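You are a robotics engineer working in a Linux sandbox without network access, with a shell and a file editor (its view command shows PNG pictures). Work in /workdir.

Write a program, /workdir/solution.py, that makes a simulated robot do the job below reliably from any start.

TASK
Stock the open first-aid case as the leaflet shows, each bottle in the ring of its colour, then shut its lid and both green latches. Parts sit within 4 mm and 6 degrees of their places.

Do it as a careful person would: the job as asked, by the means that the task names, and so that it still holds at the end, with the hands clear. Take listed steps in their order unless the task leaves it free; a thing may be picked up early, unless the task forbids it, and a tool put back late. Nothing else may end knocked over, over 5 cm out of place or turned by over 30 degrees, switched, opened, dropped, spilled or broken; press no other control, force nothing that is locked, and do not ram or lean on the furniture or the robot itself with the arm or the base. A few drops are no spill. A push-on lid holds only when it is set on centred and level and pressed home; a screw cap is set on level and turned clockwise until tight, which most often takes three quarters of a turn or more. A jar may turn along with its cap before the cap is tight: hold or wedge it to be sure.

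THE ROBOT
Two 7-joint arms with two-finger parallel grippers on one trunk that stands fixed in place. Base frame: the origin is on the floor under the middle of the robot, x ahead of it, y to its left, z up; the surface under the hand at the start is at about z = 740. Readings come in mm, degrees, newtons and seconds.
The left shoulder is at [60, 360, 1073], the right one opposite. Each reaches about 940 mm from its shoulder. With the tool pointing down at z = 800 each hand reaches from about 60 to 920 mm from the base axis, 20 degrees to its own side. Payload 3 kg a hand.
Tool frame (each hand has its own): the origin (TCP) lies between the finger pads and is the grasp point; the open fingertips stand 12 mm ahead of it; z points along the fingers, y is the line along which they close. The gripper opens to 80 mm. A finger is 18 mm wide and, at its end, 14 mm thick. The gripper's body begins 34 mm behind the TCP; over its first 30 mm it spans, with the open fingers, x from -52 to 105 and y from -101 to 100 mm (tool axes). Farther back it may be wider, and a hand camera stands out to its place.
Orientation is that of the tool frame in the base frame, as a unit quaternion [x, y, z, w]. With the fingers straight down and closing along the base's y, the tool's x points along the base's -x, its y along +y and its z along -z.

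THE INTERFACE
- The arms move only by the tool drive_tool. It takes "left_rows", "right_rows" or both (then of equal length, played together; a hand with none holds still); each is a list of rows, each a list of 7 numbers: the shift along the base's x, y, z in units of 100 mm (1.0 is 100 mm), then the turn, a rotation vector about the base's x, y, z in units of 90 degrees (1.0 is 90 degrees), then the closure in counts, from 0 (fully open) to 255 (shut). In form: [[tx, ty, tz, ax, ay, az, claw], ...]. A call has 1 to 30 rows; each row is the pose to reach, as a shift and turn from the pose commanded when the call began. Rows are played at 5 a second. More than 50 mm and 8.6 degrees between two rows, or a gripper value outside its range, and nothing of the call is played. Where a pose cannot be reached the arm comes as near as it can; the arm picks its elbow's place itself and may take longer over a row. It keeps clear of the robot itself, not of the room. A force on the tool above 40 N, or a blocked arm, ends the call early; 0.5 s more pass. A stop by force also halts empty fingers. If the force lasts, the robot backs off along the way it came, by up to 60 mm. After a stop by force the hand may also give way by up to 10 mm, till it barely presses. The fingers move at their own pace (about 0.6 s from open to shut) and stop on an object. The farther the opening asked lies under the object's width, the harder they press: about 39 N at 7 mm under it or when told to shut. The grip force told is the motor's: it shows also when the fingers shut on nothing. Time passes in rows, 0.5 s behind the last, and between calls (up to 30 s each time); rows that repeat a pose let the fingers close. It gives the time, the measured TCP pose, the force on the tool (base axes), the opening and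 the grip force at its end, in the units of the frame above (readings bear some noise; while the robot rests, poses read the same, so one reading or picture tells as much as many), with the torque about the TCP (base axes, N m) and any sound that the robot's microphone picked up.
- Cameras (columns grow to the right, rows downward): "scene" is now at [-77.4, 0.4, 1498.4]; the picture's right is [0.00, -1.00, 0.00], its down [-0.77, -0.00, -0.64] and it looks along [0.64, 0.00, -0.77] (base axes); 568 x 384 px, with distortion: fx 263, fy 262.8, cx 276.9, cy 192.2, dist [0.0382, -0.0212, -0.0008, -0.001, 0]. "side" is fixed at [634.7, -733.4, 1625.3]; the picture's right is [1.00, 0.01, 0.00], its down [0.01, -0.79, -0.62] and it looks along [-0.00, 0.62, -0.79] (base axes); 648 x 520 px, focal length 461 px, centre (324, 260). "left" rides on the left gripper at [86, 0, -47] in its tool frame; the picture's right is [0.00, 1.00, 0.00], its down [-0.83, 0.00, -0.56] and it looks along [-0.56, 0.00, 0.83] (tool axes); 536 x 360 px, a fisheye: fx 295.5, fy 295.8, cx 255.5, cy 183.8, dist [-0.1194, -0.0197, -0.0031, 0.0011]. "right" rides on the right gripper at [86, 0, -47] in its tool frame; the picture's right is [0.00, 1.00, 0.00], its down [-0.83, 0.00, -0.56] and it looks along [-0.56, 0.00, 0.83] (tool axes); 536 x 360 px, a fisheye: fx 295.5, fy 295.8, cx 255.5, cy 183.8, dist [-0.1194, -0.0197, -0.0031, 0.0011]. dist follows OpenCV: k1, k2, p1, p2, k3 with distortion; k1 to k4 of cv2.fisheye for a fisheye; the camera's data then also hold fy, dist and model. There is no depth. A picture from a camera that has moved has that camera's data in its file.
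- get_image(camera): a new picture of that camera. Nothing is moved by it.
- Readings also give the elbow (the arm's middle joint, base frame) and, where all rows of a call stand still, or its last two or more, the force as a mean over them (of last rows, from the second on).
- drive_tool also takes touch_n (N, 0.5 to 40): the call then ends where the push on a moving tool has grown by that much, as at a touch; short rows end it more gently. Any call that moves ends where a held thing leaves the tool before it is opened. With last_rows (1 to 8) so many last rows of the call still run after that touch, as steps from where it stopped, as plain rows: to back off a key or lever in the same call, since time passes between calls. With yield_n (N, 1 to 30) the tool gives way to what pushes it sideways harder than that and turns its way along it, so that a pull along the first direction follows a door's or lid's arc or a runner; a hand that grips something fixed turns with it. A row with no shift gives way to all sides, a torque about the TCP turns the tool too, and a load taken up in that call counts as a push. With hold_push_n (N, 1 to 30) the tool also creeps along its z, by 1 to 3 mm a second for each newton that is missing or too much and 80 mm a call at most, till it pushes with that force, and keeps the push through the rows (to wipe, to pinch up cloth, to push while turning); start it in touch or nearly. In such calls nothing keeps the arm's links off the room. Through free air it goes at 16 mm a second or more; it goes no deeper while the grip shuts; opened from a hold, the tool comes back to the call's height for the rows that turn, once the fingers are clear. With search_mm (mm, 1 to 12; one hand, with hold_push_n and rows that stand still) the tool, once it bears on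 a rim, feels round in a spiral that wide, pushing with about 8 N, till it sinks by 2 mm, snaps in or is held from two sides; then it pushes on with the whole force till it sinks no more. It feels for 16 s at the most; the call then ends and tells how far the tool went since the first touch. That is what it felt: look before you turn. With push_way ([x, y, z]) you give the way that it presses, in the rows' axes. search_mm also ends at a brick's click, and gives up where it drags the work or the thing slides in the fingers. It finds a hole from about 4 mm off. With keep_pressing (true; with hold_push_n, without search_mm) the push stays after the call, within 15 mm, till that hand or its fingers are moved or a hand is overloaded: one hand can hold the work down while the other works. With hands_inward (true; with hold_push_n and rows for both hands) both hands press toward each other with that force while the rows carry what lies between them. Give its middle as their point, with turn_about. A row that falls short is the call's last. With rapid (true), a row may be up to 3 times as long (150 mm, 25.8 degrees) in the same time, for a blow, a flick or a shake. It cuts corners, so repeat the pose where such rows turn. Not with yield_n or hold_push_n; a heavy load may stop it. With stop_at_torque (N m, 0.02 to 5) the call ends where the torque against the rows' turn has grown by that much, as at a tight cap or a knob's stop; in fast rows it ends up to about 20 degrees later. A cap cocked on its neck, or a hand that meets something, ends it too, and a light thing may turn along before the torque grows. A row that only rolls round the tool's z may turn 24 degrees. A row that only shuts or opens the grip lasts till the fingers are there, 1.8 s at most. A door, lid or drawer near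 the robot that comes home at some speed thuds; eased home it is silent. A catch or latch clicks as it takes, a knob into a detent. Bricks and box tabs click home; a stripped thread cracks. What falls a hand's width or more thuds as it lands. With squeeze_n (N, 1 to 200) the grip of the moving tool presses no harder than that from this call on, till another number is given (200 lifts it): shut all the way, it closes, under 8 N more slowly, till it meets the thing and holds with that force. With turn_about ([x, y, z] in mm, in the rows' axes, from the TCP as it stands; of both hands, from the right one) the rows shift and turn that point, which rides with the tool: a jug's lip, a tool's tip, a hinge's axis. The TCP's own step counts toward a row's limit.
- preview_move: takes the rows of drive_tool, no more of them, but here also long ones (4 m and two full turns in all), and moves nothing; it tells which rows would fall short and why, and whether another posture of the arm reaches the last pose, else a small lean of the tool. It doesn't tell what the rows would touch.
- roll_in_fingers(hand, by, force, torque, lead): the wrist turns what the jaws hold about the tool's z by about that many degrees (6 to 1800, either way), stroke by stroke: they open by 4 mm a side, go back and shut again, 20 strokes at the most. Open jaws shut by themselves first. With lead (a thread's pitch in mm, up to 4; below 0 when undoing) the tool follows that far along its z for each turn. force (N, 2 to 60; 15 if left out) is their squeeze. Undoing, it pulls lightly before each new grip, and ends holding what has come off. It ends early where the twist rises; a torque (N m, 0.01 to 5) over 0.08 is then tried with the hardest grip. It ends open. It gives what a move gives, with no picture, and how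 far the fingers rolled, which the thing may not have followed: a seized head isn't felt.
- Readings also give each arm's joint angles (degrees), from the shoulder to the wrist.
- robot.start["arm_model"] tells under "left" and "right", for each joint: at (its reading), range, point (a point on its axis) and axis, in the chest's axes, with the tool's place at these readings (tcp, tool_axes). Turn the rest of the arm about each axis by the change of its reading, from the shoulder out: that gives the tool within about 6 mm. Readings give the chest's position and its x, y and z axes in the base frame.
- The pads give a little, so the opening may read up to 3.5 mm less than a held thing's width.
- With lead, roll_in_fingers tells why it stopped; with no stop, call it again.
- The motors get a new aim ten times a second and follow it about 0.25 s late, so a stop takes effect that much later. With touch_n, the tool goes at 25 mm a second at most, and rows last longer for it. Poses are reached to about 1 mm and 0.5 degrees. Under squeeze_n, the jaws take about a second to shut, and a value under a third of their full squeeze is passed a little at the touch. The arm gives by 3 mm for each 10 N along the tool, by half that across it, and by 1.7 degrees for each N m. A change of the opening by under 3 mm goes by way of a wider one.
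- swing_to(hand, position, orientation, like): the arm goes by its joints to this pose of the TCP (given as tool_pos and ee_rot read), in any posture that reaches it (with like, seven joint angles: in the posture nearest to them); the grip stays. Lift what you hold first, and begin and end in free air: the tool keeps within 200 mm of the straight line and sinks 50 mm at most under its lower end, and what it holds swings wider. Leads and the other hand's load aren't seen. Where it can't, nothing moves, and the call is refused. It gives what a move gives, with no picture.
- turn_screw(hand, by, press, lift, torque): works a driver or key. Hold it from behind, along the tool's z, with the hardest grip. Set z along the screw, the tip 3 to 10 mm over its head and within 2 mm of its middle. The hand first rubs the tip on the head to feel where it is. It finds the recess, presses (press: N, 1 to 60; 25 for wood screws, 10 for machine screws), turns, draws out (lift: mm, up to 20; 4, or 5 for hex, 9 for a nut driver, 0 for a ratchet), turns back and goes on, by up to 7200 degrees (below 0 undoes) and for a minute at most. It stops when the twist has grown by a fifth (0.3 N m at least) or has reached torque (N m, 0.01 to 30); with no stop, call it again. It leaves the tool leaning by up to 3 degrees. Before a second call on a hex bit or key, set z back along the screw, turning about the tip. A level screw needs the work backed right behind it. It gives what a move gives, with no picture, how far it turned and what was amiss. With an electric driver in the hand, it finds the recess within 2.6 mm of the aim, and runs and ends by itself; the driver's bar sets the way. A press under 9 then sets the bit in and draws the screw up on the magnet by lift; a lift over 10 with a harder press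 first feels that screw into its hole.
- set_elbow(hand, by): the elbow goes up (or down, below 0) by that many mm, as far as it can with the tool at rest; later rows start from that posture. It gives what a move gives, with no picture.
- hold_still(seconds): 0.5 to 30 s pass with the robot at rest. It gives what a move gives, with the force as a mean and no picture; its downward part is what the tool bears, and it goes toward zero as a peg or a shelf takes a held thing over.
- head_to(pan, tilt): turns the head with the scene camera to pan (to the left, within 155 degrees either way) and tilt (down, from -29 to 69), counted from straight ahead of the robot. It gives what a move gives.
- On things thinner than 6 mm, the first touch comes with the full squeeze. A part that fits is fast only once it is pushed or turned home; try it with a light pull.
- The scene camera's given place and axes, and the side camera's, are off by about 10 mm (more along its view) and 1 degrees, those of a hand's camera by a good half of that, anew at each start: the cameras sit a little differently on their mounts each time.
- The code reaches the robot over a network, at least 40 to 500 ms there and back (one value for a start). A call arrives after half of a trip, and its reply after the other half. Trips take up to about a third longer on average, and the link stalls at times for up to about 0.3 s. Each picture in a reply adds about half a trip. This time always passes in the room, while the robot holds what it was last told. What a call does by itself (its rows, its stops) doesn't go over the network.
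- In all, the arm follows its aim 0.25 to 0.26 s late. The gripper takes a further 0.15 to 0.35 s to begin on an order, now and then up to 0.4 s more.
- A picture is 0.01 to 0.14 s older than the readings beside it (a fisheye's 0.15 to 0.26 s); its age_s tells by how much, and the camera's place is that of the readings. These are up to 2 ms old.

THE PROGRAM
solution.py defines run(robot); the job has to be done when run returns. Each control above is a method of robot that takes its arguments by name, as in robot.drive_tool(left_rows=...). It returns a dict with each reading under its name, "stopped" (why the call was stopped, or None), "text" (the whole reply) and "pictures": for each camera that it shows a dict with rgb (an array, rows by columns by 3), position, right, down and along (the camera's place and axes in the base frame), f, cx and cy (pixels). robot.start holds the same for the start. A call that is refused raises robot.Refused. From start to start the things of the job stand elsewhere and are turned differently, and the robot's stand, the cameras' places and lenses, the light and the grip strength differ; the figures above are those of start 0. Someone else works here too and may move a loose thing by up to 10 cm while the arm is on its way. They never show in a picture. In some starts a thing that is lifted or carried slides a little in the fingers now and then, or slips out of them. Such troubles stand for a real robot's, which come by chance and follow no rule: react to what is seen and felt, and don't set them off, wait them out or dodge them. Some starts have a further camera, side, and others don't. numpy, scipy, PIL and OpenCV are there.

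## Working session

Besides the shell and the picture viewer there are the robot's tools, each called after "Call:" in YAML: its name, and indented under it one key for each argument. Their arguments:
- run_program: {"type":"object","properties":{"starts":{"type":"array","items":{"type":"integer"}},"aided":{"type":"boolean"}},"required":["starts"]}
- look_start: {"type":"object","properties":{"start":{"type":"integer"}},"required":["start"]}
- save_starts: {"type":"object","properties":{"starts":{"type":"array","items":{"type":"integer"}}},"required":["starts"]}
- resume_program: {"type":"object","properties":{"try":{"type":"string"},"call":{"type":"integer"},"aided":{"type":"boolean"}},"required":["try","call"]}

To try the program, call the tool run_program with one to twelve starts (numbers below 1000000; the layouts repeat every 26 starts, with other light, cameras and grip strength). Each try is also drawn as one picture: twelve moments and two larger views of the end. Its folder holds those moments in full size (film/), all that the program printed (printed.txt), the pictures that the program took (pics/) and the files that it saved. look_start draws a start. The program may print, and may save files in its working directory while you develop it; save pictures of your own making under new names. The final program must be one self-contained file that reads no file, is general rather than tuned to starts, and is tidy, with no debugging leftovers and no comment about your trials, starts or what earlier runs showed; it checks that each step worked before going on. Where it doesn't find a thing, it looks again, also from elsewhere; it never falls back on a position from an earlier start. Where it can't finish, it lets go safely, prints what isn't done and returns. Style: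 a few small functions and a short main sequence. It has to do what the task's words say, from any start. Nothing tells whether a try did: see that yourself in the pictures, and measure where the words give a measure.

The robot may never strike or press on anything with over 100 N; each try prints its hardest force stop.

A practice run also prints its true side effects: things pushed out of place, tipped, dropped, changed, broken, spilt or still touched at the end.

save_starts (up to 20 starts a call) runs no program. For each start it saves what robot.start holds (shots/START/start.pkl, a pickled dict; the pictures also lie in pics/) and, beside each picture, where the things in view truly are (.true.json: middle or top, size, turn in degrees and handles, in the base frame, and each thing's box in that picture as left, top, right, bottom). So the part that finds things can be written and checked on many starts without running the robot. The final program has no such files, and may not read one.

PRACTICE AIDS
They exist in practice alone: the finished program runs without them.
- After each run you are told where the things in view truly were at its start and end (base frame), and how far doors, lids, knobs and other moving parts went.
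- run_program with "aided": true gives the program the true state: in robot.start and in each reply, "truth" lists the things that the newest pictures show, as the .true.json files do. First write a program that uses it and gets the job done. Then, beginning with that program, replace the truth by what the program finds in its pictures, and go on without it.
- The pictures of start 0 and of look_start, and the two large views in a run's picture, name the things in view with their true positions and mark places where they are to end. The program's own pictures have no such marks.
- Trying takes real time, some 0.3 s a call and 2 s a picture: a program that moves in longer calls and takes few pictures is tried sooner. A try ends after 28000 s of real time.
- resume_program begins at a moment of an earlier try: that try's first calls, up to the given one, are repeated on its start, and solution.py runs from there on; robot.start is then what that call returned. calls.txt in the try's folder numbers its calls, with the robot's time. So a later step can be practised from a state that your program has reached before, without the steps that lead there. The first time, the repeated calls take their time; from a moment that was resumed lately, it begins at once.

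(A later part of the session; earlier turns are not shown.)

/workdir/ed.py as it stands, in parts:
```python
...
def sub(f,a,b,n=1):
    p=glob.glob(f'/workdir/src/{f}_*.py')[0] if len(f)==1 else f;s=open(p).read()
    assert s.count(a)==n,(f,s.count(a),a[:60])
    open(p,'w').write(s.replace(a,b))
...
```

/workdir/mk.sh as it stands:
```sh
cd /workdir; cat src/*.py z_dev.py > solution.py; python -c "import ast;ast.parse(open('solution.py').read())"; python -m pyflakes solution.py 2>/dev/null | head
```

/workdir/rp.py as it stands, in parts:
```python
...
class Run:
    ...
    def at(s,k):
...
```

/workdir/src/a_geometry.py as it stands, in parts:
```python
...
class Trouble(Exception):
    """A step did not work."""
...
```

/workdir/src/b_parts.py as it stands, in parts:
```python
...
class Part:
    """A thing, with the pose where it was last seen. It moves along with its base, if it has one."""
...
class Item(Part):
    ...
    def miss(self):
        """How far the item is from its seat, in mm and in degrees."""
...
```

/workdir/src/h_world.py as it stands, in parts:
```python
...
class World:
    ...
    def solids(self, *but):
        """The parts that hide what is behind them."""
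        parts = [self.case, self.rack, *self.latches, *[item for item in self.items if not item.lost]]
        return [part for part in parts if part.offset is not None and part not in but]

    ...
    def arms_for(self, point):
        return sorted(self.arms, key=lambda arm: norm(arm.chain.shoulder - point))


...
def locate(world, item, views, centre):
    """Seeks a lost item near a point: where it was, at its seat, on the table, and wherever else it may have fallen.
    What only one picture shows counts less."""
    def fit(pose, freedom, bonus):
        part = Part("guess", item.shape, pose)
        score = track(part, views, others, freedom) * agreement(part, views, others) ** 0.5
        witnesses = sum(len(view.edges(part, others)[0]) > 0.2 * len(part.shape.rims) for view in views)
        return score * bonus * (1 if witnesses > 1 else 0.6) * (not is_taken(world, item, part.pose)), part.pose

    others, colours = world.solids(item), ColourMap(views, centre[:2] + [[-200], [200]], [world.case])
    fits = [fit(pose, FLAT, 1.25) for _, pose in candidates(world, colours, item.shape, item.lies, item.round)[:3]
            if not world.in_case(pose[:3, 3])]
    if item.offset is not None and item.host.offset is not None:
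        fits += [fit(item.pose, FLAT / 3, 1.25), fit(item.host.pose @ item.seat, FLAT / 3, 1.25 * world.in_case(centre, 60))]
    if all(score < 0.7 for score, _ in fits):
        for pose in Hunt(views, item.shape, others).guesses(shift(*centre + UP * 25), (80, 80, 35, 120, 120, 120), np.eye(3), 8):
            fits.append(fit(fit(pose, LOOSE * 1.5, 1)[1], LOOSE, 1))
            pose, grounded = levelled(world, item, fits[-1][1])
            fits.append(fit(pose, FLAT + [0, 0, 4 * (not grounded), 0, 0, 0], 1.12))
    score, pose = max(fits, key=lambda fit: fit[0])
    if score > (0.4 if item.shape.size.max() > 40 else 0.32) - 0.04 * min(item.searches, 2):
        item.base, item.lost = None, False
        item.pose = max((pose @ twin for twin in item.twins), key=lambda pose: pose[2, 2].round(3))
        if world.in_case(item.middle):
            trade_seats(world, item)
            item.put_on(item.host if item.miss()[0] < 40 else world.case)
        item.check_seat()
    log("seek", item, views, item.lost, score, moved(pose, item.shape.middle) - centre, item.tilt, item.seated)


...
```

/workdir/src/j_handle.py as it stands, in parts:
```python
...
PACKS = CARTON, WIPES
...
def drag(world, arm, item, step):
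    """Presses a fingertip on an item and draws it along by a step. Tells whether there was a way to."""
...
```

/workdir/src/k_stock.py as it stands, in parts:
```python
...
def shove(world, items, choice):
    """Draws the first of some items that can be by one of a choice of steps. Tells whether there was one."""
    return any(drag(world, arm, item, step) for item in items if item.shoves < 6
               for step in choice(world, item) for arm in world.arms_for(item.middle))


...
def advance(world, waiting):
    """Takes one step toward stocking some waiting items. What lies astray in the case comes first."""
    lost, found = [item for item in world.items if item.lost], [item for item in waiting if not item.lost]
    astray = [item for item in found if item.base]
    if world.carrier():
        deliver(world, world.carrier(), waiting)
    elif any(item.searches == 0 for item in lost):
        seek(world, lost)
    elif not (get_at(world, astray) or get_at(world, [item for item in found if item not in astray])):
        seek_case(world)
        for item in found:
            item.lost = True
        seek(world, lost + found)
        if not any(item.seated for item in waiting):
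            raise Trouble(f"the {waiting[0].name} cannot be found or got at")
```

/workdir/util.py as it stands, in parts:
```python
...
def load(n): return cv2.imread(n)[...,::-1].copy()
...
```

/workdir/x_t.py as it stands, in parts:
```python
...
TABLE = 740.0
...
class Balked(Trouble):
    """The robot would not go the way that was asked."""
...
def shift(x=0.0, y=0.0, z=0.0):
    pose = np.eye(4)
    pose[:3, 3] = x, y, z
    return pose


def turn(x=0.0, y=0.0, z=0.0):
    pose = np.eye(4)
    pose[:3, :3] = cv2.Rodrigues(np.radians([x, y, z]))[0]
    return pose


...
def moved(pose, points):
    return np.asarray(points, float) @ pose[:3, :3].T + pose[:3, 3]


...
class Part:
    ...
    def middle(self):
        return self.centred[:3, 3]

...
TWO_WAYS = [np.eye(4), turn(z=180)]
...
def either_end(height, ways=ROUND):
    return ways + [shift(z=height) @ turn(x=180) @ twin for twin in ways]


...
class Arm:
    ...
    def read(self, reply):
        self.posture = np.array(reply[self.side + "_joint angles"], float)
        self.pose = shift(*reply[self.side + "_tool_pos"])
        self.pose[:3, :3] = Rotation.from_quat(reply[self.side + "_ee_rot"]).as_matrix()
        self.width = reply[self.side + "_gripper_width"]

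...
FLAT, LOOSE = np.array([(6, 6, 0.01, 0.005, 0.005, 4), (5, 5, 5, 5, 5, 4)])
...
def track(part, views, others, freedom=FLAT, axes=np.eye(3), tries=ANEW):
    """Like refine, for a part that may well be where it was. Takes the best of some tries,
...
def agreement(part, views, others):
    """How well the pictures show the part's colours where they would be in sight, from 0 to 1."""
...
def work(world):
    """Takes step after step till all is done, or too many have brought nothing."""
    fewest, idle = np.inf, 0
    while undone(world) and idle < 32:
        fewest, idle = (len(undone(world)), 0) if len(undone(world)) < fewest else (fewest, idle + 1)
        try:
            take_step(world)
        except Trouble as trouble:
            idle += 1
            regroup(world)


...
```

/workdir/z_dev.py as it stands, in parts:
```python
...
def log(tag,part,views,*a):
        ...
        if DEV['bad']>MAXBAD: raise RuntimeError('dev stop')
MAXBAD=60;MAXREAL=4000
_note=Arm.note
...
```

```bash
cd /workdir && cat src/d_arm.py
```

```text
# ---------------------------------------------------------------- moving an arm

CAMERA = shift(85.8, 0, -47.25) @ turn(y=-34.21) @ turn(z=90)
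LINK_BALLS = np.array([                       # link, centre, radius; for the right arm
    (2, 0, 0, -200, 62), (2, 0, 0, -90, 62), (3, 0, 0, 55, 64), (3, 0, 0, -55, 64), (3, -82, 90, 0, 62),
    (4, 0, 0, -235, 58), (4, 0, 25, -180, 56), (4, 0, 70, -135, 46), (4, 0, 88, -88, 42),
    (4, 0, 85, -42, 48), (4, 0, 72, 0, 56), (5, 0, 0, -17, 53), (5, 0, 0, 17, 53), (5, 45, 0, 0, 52),
    (5, 88, 38, 0, 52), (6, 0, 0, 15, 48), (6, 0, 0, 70, 54)], float)
HAND_BALLS = [(7, 0, 62, -70, 62), (7, 0, -62, -70, 62), (7, 0, 0, -40, 68), (7, 90, 0, -62, 36)]
FOOT_BALLS = [(0, 0, 0, height, 75) for height in (0, -100, -200)]
HAND_BOXES = np.array([                       # x, y and z ranges in the tool frame
    (-20, 20, -102, 102, -62, -34), (-26, 26, -104, 104, -118, -62), (-34, 34, -90, 90, -148, -108),
    (-52, -20, -17, 17, -82, -43), (20, 80, -6, 6, -100, -66)], float)
CAMERA_BOX = np.array((74, 112, -14, 14, -84, -47), float)
FINGER_BOXES = np.array([(-9, 9, 0, 14, -6, 12), (-9.5, 9.5, 4, 17.5, -11, -6), (-10, 10, 4, 22, -17, -11),
                         (-11, 11, 4, 26.5, -34, -17)])
MAST = np.array(list(product((-200, -170, -140), (-40, -20, 0, 20, 40), range(740, 1500, 20))))
AMPLE = 25.0
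FELL_SHORT = "the arm fell short"


def box_distance(boxes, points):
    """The least distance between any of the boxes and any of the points; negative inside."""
    low, high, points = boxes.T[0::2, :, None], boxes.T[1::2, :, None], np.ascontiguousarray(points.T)
    points = points.compress(((points > low.min(1) - 28) & (points < high.max(1) + 28)).all(0), axis=1)[:, None]
    beyond = np.maximum(low - points, points - high)
    return (norm(np.maximum(beyond, 0), axis=0) + np.minimum(beyond.max(0), 0)).min(initial=np.inf)


def finger_boxes(opening):
    one = FINGER_BOXES + np.array([0, 0, 1, 1, 0, 0]) * opening / 2
    return np.r_[one, one[:, [0, 1, 3, 2, 4, 5]] * [1, 1, -1, -1, 1, 1]]


def lowest(boxes, pose):
    """The height of the lowest corner of some boxes at a pose."""
    return np.minimum(boxes[:, 0::2] * pose[2, :3], boxes[:, 1::2] * pose[2, :3]).sum(1).min() + pose[2, 3]


@cache
def hand_shape(opening):
    boxes = np.r_[HAND_BOXES, finger_boxes(opening), [CAMERA_BOX]].reshape(-1, 3, 2)
    return Shape(*[block("plain", x.mean(), y.mean(), z, np.ptp(x) / 2, np.ptp(y) / 2) for x, y, z in boxes], spacing=10)


class Space:
    """The obstacles around one arm, as points. Room is the clearance, less a margin for the coarser parts.
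    Only so many ways are tried in one space."""

    def __init__(self, arm, points):
        self.arm, self.points = arm, np.asfortranarray(np.r_[points, MAST])
        self.tree = cKDTree(self.points, balanced_tree=False)
        self.fingers = finger_boxes(arm.width)
        self.load = moved(arm.held.offset, arm.held.shape.skin[::3]) if arm.held else ()
        self.body = np.r_[HAND_BOXES, [CAMERA_BOX + np.repeat(arm.mount[:3, 3] - CAMERA[:3, 3], 2)]]
        self.others, self.other_radii = arm.other.balls(arm.other.parked)
        self.patience = repeat(True, 2500)

    def beside(self, posture):
        """The same with the other arm in a posture, rather than parked."""
        space = copy(self)
        space.others = self.arm.other.balls(posture)[0]
        return space

    def with_hand(self, opening, load=()):
        space = copy(self)
        space.fingers, space.load = finger_boxes(opening), load
        return space

    def near(self, point, radius):
        return self.points[self.tree.query_ball_point(point, radius)]

    def clears(self, points, by=2):
        """Whether the hand keeps off some points in its own frame."""
        return box_distance(self.fingers, points) > by and box_distance(self.body, points) > by

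    def load_room(self, pose):
        if not len(self.load):
            return AMPLE
        points = moved(pose, self.load)
        return min(self.tree.query(points, distance_upper_bound=AMPLE + 5)[0].min(), points[:, 2].min() - TABLE) - 4

    def hand_room(self, pose):
        near = moved(inv(pose), self.points[(abs(self.points - moved(pose, (10, 0, -60))) < 160).all(1)])
        room = min(AMPLE, self.load_room(pose))
        for boxes, margin in ((self.fingers, 0), (self.body, 2)):
            room = min(room, box_distance(boxes, near) - margin, (lowest(boxes, pose) - TABLE - margin) * 2)
        return room

    def link_room(self, postures):
        centres, radii = self.arm.balls(postures)
        links = len(LINK_BALLS)
        gaps = self.tree.query(centres[:, :links], distance_upper_bound=100)[0]
        gaps = (np.minimum(gaps, centres[:, :links, 2] - TABLE) - radii[:links]).min(1)
        apart = norm(centres[:, :, None] - self.others[0], axis=3) - radii[:, None] - self.other_radii
        return np.minimum(np.minimum(gaps - 6, apart.min((1, 2)) / 2 - 5), AMPLE)

    def room(self, postures, enough=0.0):
        """The least room along a path; the search ends early once it is under enough."""
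        room = self.link_room(postures).min()
        for pose in self.arm.chain.frames(postures)[:, -1]:
            if room < enough:
                break
            room = min(room, self.hand_room(pose))
        return room


class Arm:
    """One arm with its gripper and camera."""

    def __init__(self, robot, side):
        self.robot, self.side, self.other = robot, side, None
        self.chain = Chain(robot.start, side)
        self.mirror, self.shunned, self.chance = self.chain.signs[0], [], np.random.default_rng(0)
        self.parked = min(self.chain.postures(shift(330, -380 * self.mirror, 1230) @ downward()), key=self.awkwardness)
        self.mount, self.white = CAMERA, None
        self.claw, self.held, self.clicks = 0.0, None, 0
        self.read(robot.start)
        self.aim = self.pose

    def read(self, reply):
        self.posture = np.array(reply[self.side + "_joint angles"], float)
        self.pose = shift(*reply[self.side + "_tool_pos"])
        self.pose[:3, :3] = Rotation.from_quat(reply[self.side + "_ee_rot"]).as_matrix()
        self.width = reply[self.side + "_gripper_width"]

    def note(self, reply):
        """Takes over a reply's readings and tells why the call was stopped, if it was."""
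        self.read(reply)
        self.other.read(reply)
        self.clicks += "click" in str(reply.get("heard"))
        return reply["stopped"]

    def balls(self, postures):
        """Spheres that cover the arm: their centres for each posture, and their radii."""
        balls = np.r_[LINK_BALLS, HAND_BALLS, FOOT_BALLS]
        balls[balls[:, 0] == 4, 2] *= self.mirror
        frames = self.chain.frames(postures)[:, balls[:, 0].astype(int)]
        return np.einsum("nbij,bj->nbi", frames[..., :3, :3], balls[:, 1:4]) + frames[..., :3, 3], balls[:, 4]

    def awkwardness(self, postures):
        """Grows with a low elbow, a folded wrist, a stretched or folded arm, joints near their ends, and where the robot has balked."""
        postures = np.atleast_2d(postures)
        first, _, third, elbow, twist, nod, _ = postures.T
        return ((abs(first) + abs(third)) / 60 + abs(twist) / 45 + np.maximum(20 - self.chain.slack(postures), 0) / 4
                + np.maximum(50 - elbow, 0) / 6 + np.maximum(elbow - 145, 0) / 2
                + np.maximum(nod - 125, 0) / 5 + np.maximum(abs(twist) - 100, 0) / 6
                + np.maximum(20 - from_fork(postures), 0) / 2 + sum(15 * (abs(postures - shunned).max(1) < 20) for shunned in self.shunned))

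    def drive(self, *goals, pace=30.0, rest=0, **options):
        """Moves the tool in straight lines through poses, by pace mm a row. Tells why it stopped early."""
        poses, last = [], self.aim
        for goal in goals:
            step = step_to(last, goal)
            count = int(max(norm(step[:3]) / pace, norm(step[3:]) / min(7, pace * 0.6))) + 1
            poses += [nudged(last, step * share) for share in np.arange(1, count + 1) / count]
            last = goal
        poses += [last] * rest
        for first in range(0, len(poses), 30):
            batch = poses[first:first + 30]
            rows = [(step_to(self.aim, pose) / np.repeat([100, 90], 3)).tolist() + [self.claw] for pose in batch]
            stopped = self.note(self.robot.drive_tool(**{self.side + "_rows": rows}, **options))
            if stopped or norm(step_to(self.pose, batch[-1])) > 8:
                self.aim = nearest_on([self.aim] + batch, self.pose) if "row's line" in str(stopped) else self.pose
                return stopped or FELL_SHORT
            self.aim = batch[-1]
        return None

    def move(self, *goals, **options):
        """Like drive, for a way that should be free."""
        stopped = self.drive(*goals, **options)
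        if stopped:
            raise (Balked if stopped is FELL_SHORT else Trouble)(f"a move was stopped: {stopped}")

    def jaws(self, opening, squeeze=200):
        self.claw = float(np.clip(255 * (1 - opening / 80), 0, 255))
        self.drive(rest=4, squeeze_n=squeeze)

    def swing(self, posture, insist):
        """Goes to a posture by the joints. Where the robot refuses that, insisting takes the tool the same way by rows."""
        pose = self.chain.tool(posture)
        try:
            stopped = self.note(self.robot.swing_to(
                hand=self.side, position=pose[:3, 3].tolist(), like=posture.tolist(),
                orientation=Rotation.from_matrix(pose[:3, :3]).as_quat().tolist()))
        except self.robot.Refused as refusal:
            log("refused", Part(self.side, None), [], self.posture, posture, str(refusal))
            if not insist:
                raise Balked(str(refusal)) from refusal
            self.move(*self.chain.frames(np.linspace(self.posture, posture, 12)[1:])[:, -1], pace=15)
            return
        self.aim = self.pose if stopped else pose
        if stopped:
            raise Trouble(f"a swing was stopped: {stopped}")

    def weigh(self):
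        """The force and the torque on the resting tool."""
        replies = [self.robot.hold_still(seconds=0.5) for _ in range(3)]
        self.note(replies[-1])
        return np.mean([(reply[self.side + "_mean force"], reply[self.side + "_ft_torque"]) for reply in replies], axis=0)

    def look(self):
        self.note(self.robot.hold_still(seconds=0.5))
        view = View(self.robot.get_image(camera=self.side)["pictures"][self.side], self)
        self.pose = view.tool
        return view

    def looking(self, target, yaw, dip, distance):
        """The tool pose from which the camera looks at a point, toward yaw and down by dip."""
        pose = downward(yaw, 55.8 - dip)
        pose[:3, 3] = target - moved(pose @ self.mount, (0, 0, distance))
        return pose
```

```bash
cd /workdir && grep -n "CARTON =\|WIPES =" -A3 src/b_parts.py; cat > t1.py <<'E'
from rp import *
r=Run('040_start43')
for k in (46,87):
    w,p,v=r.at(k)
    print([t for t in r.rec[k]['truth'] if 'carton' in t['name']])
    o=w.solids(p)
    print(p.miss(),p.tilt)
    for nm,pose in (('as is',p.pose),('flip',p.pose@shift(z=p.shape.size[2])@turn(x=180)),('seat',p.host.pose@p.seat)):
        for fr in (FLAT/3,FLAT):
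            g=Part('g',p.shape,pose);s=track(g,v,o,fr);print(nm,round(s,2),round(agreement(g,v,o),2),g.middle-p.middle)
E
python t1.py; cat drops.py | head -30; cat /tmp/p1.txt
```

```text
147:CARTON = Shape(block("teal", 0, 0, (0, 39.9), 26, 71), block("white", 0, 8, (39.9, 40.1), 26, 16.5),
148-               block("yellow", 0, -63.75, (39.9, 40.1), 26, 7.25))
149:WIPES = Shape(block("blue", 0, 0, (0, 21.4), 25.5, 59.9, 3), block("blue", 0, 0, (21.4, 27), 26, 61.2, 4),
150-              block("white", 0, 0, (28.7, 28.9), 20.3, 45.3))
151-
152-
[{'name': 'chest syrup carton', 'centre': [611.0, 205.0, 764.0], 'size': [52.0, 142.0, 40.0], 'yaw': 91.0, 'tilt': 0, 'foot_top_z': [744.0, 784.0]}]
[  4.49 179.96] 179.99995511391117
as is 0.85 0.63 [ 0.01  0.   -0.  ]
as is 0.85 0.63 [ 0.01  0.01 -0.  ]
flip 0.73 0.23 [-0.28 -0.04 -0.  ]
flip 0.73 0.23 [-0.29 -0.04 -0.  ]
seat 0.42 0.22 [-0.34  6.73  0.18]
seat 0.71 0.23 [-0.48 -0.01  0.17]
[{'name': 'chest syrup carton', 'centre': [609.0, 214.0, 764.0], 'size': [52.0, 142.0, 40.0], 'yaw': 91.0, 'tilt': 0, 'foot_top_z': [744.0, 784.0]}]
[  4.81 179.96] 179.96139459511198
as is 0.82 0.55 [ 0.   -0.01 -0.  ]
as is 0.82 0.55 [ 0.   -0.01 -0.  ]
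flip 0.7 0.23 [-0.32 -0.11 -0.  ]
flip 0.7 0.23 [-0.34 -0.12 -0.  ]
seat 0.65 0.23 [-0.45 -0.18  0.18]
seat 0.7 0.23 [-0.44 -0.11  0.18]
"makes resting poses of dropped items -> drops.pkl"
from rp import *
import dev,time,sys;dev.log=lambda *a:None
fine={}
def dense(shape,sp):
    if (id(shape),sp) not in fine:
        pts=[]
        for x,y,lo,hi,hx,hy,c,wall in shape.pieces:
            for inset in (0,wall)[:1+(wall>0)]:
                o=outline(hx-inset,hy-inset,c-inset,sp)[0]+(x,y);pts.append(at_heights(o,UP,spread(lo,hi,sp))[:,:3])
            for inset in np.arange(sp,wall or min(hx,hy),sp):
                pts.append(at_heights(outline(hx-inset,hy-inset,c-inset,sp)[0]+(x,y),UP,[lo,hi])[:,:3])
        fine[id(shape),sp]=(np.vstack(pts).astype(np.float32),shape)
    return fine[id(shape),sp][0]
def settle(w,it,pose,rng):
    o=np.r_[moved(pose,it.shape.middle)[:2]-220,TABLE-20];N=np.array([440,440,330]);G=np.zeros(N,bool);G[:,:,:20]=True
    for p in w.solids(it)+[w.lid]:
        c=np.floor(moved(p.pose,dense(p.shape,.8))-o).astype(int);c=c[((c>=0)&(c<N)).all(1)];G[tuple(c.T)]=True
    G=G.ravel();S=dense(it.shape,1.5);S=S[rng.permutation(len(S))[:9000]];com=S.mean(0);S=S-com;L=norm(S,axis=1).mean()
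    def hits(R,p,S=S):
        c=(S@R.T.astype(np.float32)+(p-o).astype(np.float32)).astype(np.int32).clip(0,N-1);return G[(c[:,0]*N[1]+c[:,1])*N[2]+c[:,2]]
    R,p=pose[:3,:3],moved(pose,com)
    if hits(R,p).any(): return None
    stall=0;best=p[2]
    while stall<260:
        h=hits(R,p-UP*.6)
        if not h.any(): p=p-UP*.6
        else:
            h|=hits(R,p-UP*1.4);C=S[h]@R.T+p;a=C[rng.integers(len(C))];mode=rng.integers(4)
            if mode<2: a=C[np.argmin(norm((C-p)[:,:2],axis=1)+rng.normal(0,4,len(C)))]
tall divider 89.99994884178686 [ 39.91 106.76]
direct 0.2 False
seat_test 0.1 None
proper 0.2 False
any 0.8 False
hemmed 0.1 True
freeing 1.4 8
drag 4.4 False
drag 3.9 False
drag 4.6 False
access 0.0 None
top 0.1 <function top_test.<locals>.has_access at 0x7f29069ad3a0>
askew 5.9 False
```

```bash
cd /workdir && cat > t1.py <<'E'
from rp import *
r=Run('040_start43')
for k in (46,87):
    w,p,v=r.at(k)
    o=w.solids(p)
    for nm,pose in (('as is',p.pose),('flip',p.pose@shift(z=p.shape.size[2])@turn(y=180)),('seat2',p.host.pose@p.seat@turn(z=180))):
        for fr in (FLAT/3,FLAT):
            g=Part('g',p.shape,pose);s=track(g,v,o,fr);print(nm,round(s,2),round(agreement(g,v,o),2),g.middle-p.middle)
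cv2.imwrite('v1.png',np.vstack([np.hstack([x.meta['pic']['rgb'] if hasattr(x,'meta') else m['pic']['rgb'] for x,m in list(zip(v,r.rec[k]['views']))[i:i+2]]) for i in (0,2)])[...,::-1])
E
python t1.py
```

```text
as is 0.85 0.63 [ 0.01  0.   -0.  ]
as is 0.85 0.63 [ 0.01  0.01 -0.  ]
flip 0.84 0.8 [-0.26 -0.02 -0.  ]
flip 0.84 0.8 [-0.26 -0.02 -0.  ]
seat2 0.78 0.8 [-0.28 -0.01  0.18]
seat2 0.82 0.8 [-0.29 -0.    0.17]
as is 0.82 0.55 [ 0.   -0.01 -0.  ]
as is 0.82 0.55 [ 0.   -0.01 -0.  ]
flip 0.84 0.8 [-0.11 -0.05 -0.  ]
flip 0.83 0.8 [-0.11 -0.05 -0.  ]
seat2 0.78 0.8 [-0.08 -0.06  0.18]
seat2 0.82 0.8 [-0.11 -0.04  0.18]
```

View /workdir/v1.png

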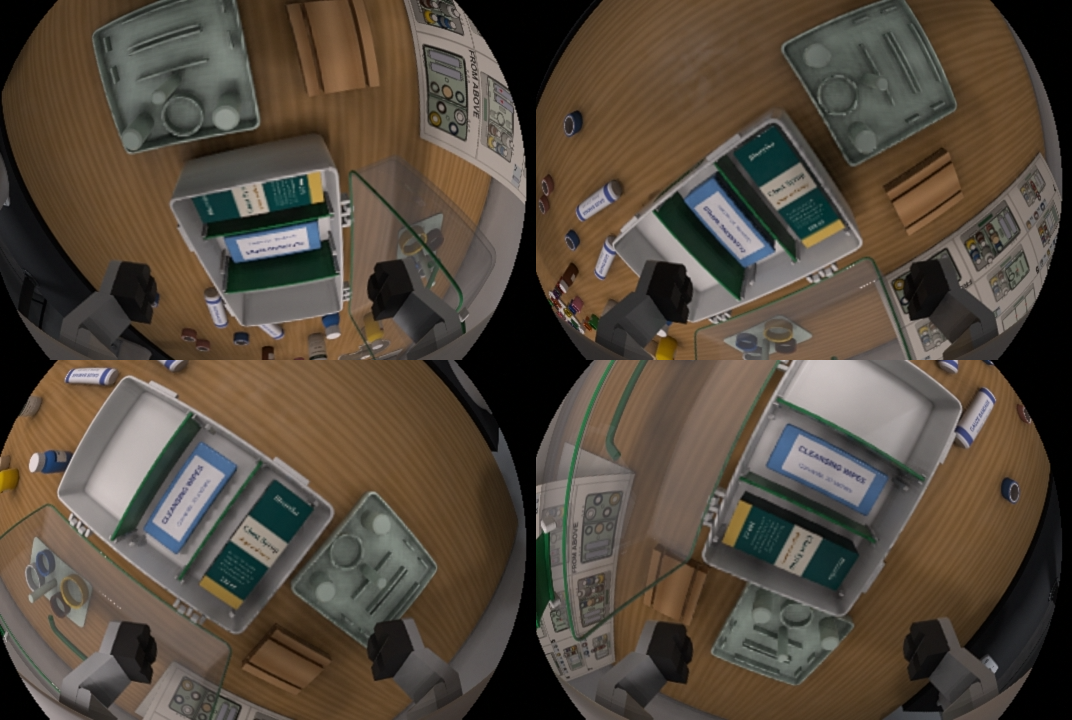

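```bash
cd /workdir && cat ed.py; cat > t2.py <<'E'
from rp import *
import re
for d in sorted(glob.glob('/workdir/runs/03[0-9]_start*'))+sorted(glob.glob('/workdir/runs/04*_start*')):
    if not os.path.exists(d+'/log.txt'): continue
    L=open(d+'/log.txt').read().splitlines();hits=[i for i,l in enumerate(L) if 'left the tool' in l and 'stopped: stopped' in l[:24]]
    hits=[i for i in hits if not any(' drop ' in x for x in L[max(i-3,0):i])]
    if not hits: continue
    try: rec=pickle.load(open(d+'/rec.pkl','rb'))['rec']
    except Exception: continue
    for i in hits:
        pos=np.array(eval(L[i].split(' at ')[-1]))
        prev=[x for x in L[:i] if ' #' in x];k=int(re.search(r'#(\d+)',prev[-1]).group(1));g=[x for x in prev if ' grip ' in x][-1];pl=[x for x in prev if ' plan ' in x][-1]
        kg=int(re.search(r'#(\d+)',g).group(1));p0=rec[kg]['poses'][rec[kg]['idx']][:3,3]
        c=moved(inv(rec[k]['poses'][0]),pos)
        print(d[-12:],' '.join(pl.split()[3:7])[:30],'dt',int(L[i].split('s')[0])-int(g.split('s')[0]),'from pick',(pos-p0).round(),'case',c.round(),'OVER' if (abs(c[:2])<(145,90)).all() else '')
E
timeout 500 python t2.py
```

```text
import glob
def sub(f,a,b,n=1):
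    p=glob.glob(f'/workdir/src/{f}_*.py')[0] if len(f)==1 else f;s=open(p).read()
    assert s.count(a)==n,(f,s.count(a),a[:60])
    open(p,'w').write(s.replace(a,b))
def fun(f,name,new):
    "replace a top-level def"
    import re
    p=glob.glob(f'/workdir/src/{f}_*.py')[0];s=open(p).read()
    m=re.search(r'^def '+name+r'\(.*?(?=^\S|\Z)',s[0:],re.S|re.M) ;i=m.start();m2=re.search(r'\n\n\n(?=\S|\Z)|\n\n\Z|\Z',s[i:])
    j=i+m2.end();open(p,'w').write(s[:i]+(new.strip('\n')+'\n\n\n' if new.strip() else '')+s[j:])
/035_start80 low divider left direct dt 9 from pick [ -83. -192.  172.] case [-181. -157.  178.] 
/035_start84 lotion bottle right direct dt 8 from pick [ -5.  15. 220.] case [-285.  172.  219.] 
/035_start86 low divider left direct dt 2 from pick [10. 22. 68.] case [ 243. -229.   74.] 
/035_start86 saline bottle left direct dt 4 from pick [  1.   1. 116.] case [ -98. -315.  116.] 
/035_start89 gauze bandage right direct dt 9 from pick [ 51. 203. 165.] case [ 39. -64. 179.] OVER
/035_start91 lotion bottle right proper dt 5 from pick [  0.  -0. 166.] case [-369.  380.  166.] 
036_start101 tray left direct 7.20 dt 9 from pick [ -7. -12. 306.] case [-292.  175.  306.] 
036_start102 iodine bottle right direct dt 3 from pick [ -0.  -0. 108.] case [   8. -373.  107.] 
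036_start102 lotion bottle right direct dt 4 from pick [ -0.   0. 165.] case [-396. -212.  165.] 
/036_start97 wipes pack left direct dt 4 from pick [ 0. -0. 57.] case [348. 350.  57.] 
/036_start98 spirit bottle right direct dt 6 from pick [ -1.  -0. 183.] case [287. -54. 183.] 
038_start106 saline bottle right direct dt 7 from pick [ -2.  -1. 289.] case [-239.  439.  288.] 
038_start106 tray left direct 5.33 dt 4 from pick [ -3. -13.  92.] case [ -48. -277.   91.] 
038_start107 iodine bottle right direct dt 7 from pick [ 37. 260. 348.] case [ 55. 238. 348.] 
038_start111 bottle carrier right direct dt 8 from pick [  0.  -1. 151.] case [-435.   78.  151.] 
038_start116 tall divider left direct dt 3 from pick [ 0.  1. 93.] case [362. 101.  99.] 
038_start116 wipes pack left direct dt 5 from pick [ 19.  -3. 106.] case [330. 457. 106.] 
038_start116 pink roll right direct dt 9 from pick [-203.  207.  157.] case [ -1. -50. 156.] OVER
038_start118 bottle carrier right direct dt 3 from pick [ -0.   0. 102.] case [-206. -223.  102.] 
038_start118 bottle carrier right direct dt 3 from pick [  0.  -2. 116.] case [-207. -225.  116.] 
038_start119 syrup carton left direct dt 7 from pick [ 281. -129.  155.] case [  44. -310.  155.] 
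038_start119 pink roll right direct dt 9 from pick [  0.  -1. 314.] case [ 58. 398. 314.] 
038_start121 lotion bottle right direct dt 5 from pick [ -1.  -0. 164.] case [ 336. -160.  166.] 
038_start123 syrup carton left direct dt 11 from pick [ -52. -334.  357.] case [ 29.  92. 357.] 
/039_start26 low divider left direct dt 11 from pick [-158. -207.  157.] case [-53. -19. 162.] OVER
/039_start41 wipes pack left direct dt 7 from pick [ -35. -371.  155.] case [ -9.  -1. 155.] OVER
/039_start41 pink roll right direct dt 7 from pick [ 70. 329. 123.] case [-326. -176.  119.] 
/039_start48 tray left direct 7.72 dt 3 from pick [ -3. -15.  83.] case [251. -46.  83.] 
/040_start32 blue roll right direct dt 22 from pick [284.  74. 660.] case [-221.  119.  660.] 
/040_start49 pink roll right any dt 37 from pick [-252. -333.  294.] case [-354. -441.  490.] 
/040_start49 pink roll left direct dt 4 from pick [-0. -0. 49.] case [-277.   54.   50.] 
/040_start50 lotion bottle right direct dt 7 from pick [166. 112. 178.] case [-179. -221.  178.] 
/040_start50 pink roll left askew dt 12 from pick [ -21. -142.   86.] case [-114. -170.  157.] 
```

```bash
cd /workdir && cat > e1.py <<'E'
from ed import *
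sub('h','''    score, pose = max(fits, key=lambda fit: fit[0])
    if score > (0.4''','''    if item.shape in PACKS:
        best = max(fits, key=lambda fit: fit[0])[1]
        fits += [fit(best @ flip, FLAT / 3, 1.12) for flip in either_end(item.shape.size[2], TWO_WAYS)]
    score, pose = max(fits, key=lambda fit: fit[0])
    if score > (0.4''')
sub('k','''    return any(drag(world, arm, item, step) for item in items if item.shoves < 6
               for step in choice(world, item) for arm in world.arms_for(item.middle))''','''    deadline = time.process_time() + 30
    return any(drag(world, arm, item, step) for item in items if item.shoves < 6 for step in choice(world, item)
               for arm in world.arms_for(item.middle) if time.process_time() < deadline)''')
sub('k','''raise Trouble(f"the {waiting[0].name} cannot be found or got at")''','''raise Stuck(f"the {waiting[0].name} cannot be found or got at")''')
sub('m','''            idle += 1
''','''            idle += 3 if isinstance(trouble, Stuck) else 1
''')
E
python e1.py; grep -n "class Balked" -B4 -A4 src/a_geometry.py
```

```text
23-class Trouble(Exception):
24-    """A step did not work."""
25-
26-
27:class Balked(Trouble):
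28-    """The robot would not go the way that was asked."""
29-
30-
31-# ---------------------------------------------------------------- poses
```

```bash
cd /workdir && cat > e1.py <<'E'
from ed import *
sub('a','''class Balked(Trouble):
    """The robot would not go the way that was asked."""
''','''class Balked(Trouble):
    """The robot would not go the way that was asked."""


class Stuck(Trouble):
    """There was no step to take."""
''')
sub('m','idle < 32','idle < 40')
E
python e1.py; sed -i 's/MAXREAL=4000/MAXREAL=3000/' z_dev.py; sh mk.sh; cat > t1.py <<'E'
from rp import *
import dev;dev.log=lambda *a:print(a[0],a[3:])
r=Run('040_start43')
for k in (46,87):
    w,p,v=r.at(k);c=np.r_[p.middle[:2],TABLE+25];p.lost=True;p.searches=0;locate(w,p,v,c);print(p.miss())
E
python t1.py; grep -h END runs/038*/printed.txt
```

```text
seek (False, np.float64(0.8422105296174804), array([-0.26, -0.02, -0.95]), np.float64(6.195008875306817e-05), np.False_)
[4.46 0.04]
seek (False, np.float64(0.8397056665019611), array([-0.11, -0.05, -1.13]), np.float64(0.03860012335058938), np.False_)
[4.79 0.19]
END 1766 real 2002 cpu 201 open: []
END 1808 real 2006 cpu 203 open: []
END 1560 real 1730 cpu 170 open: []
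END 2028 real 2156 cpu 226 open: []
END 1790 real 1909 cpu 172 open: []
END 2110 real 2300 cpu 252 open: []
END 1797 real 2051 cpu 253 open: []
END 1760 real 2063 cpu 236 open: []
END 1715 real 2119 cpu 223 open: []
END 1814 real 2011 cpu 248 open: []
END 1721 real 2002 cpu 213 open: []
END 1903 real 2014 cpu 334 open: ['syrup carton', 'bottle carrier', 'iodine bottle']
```

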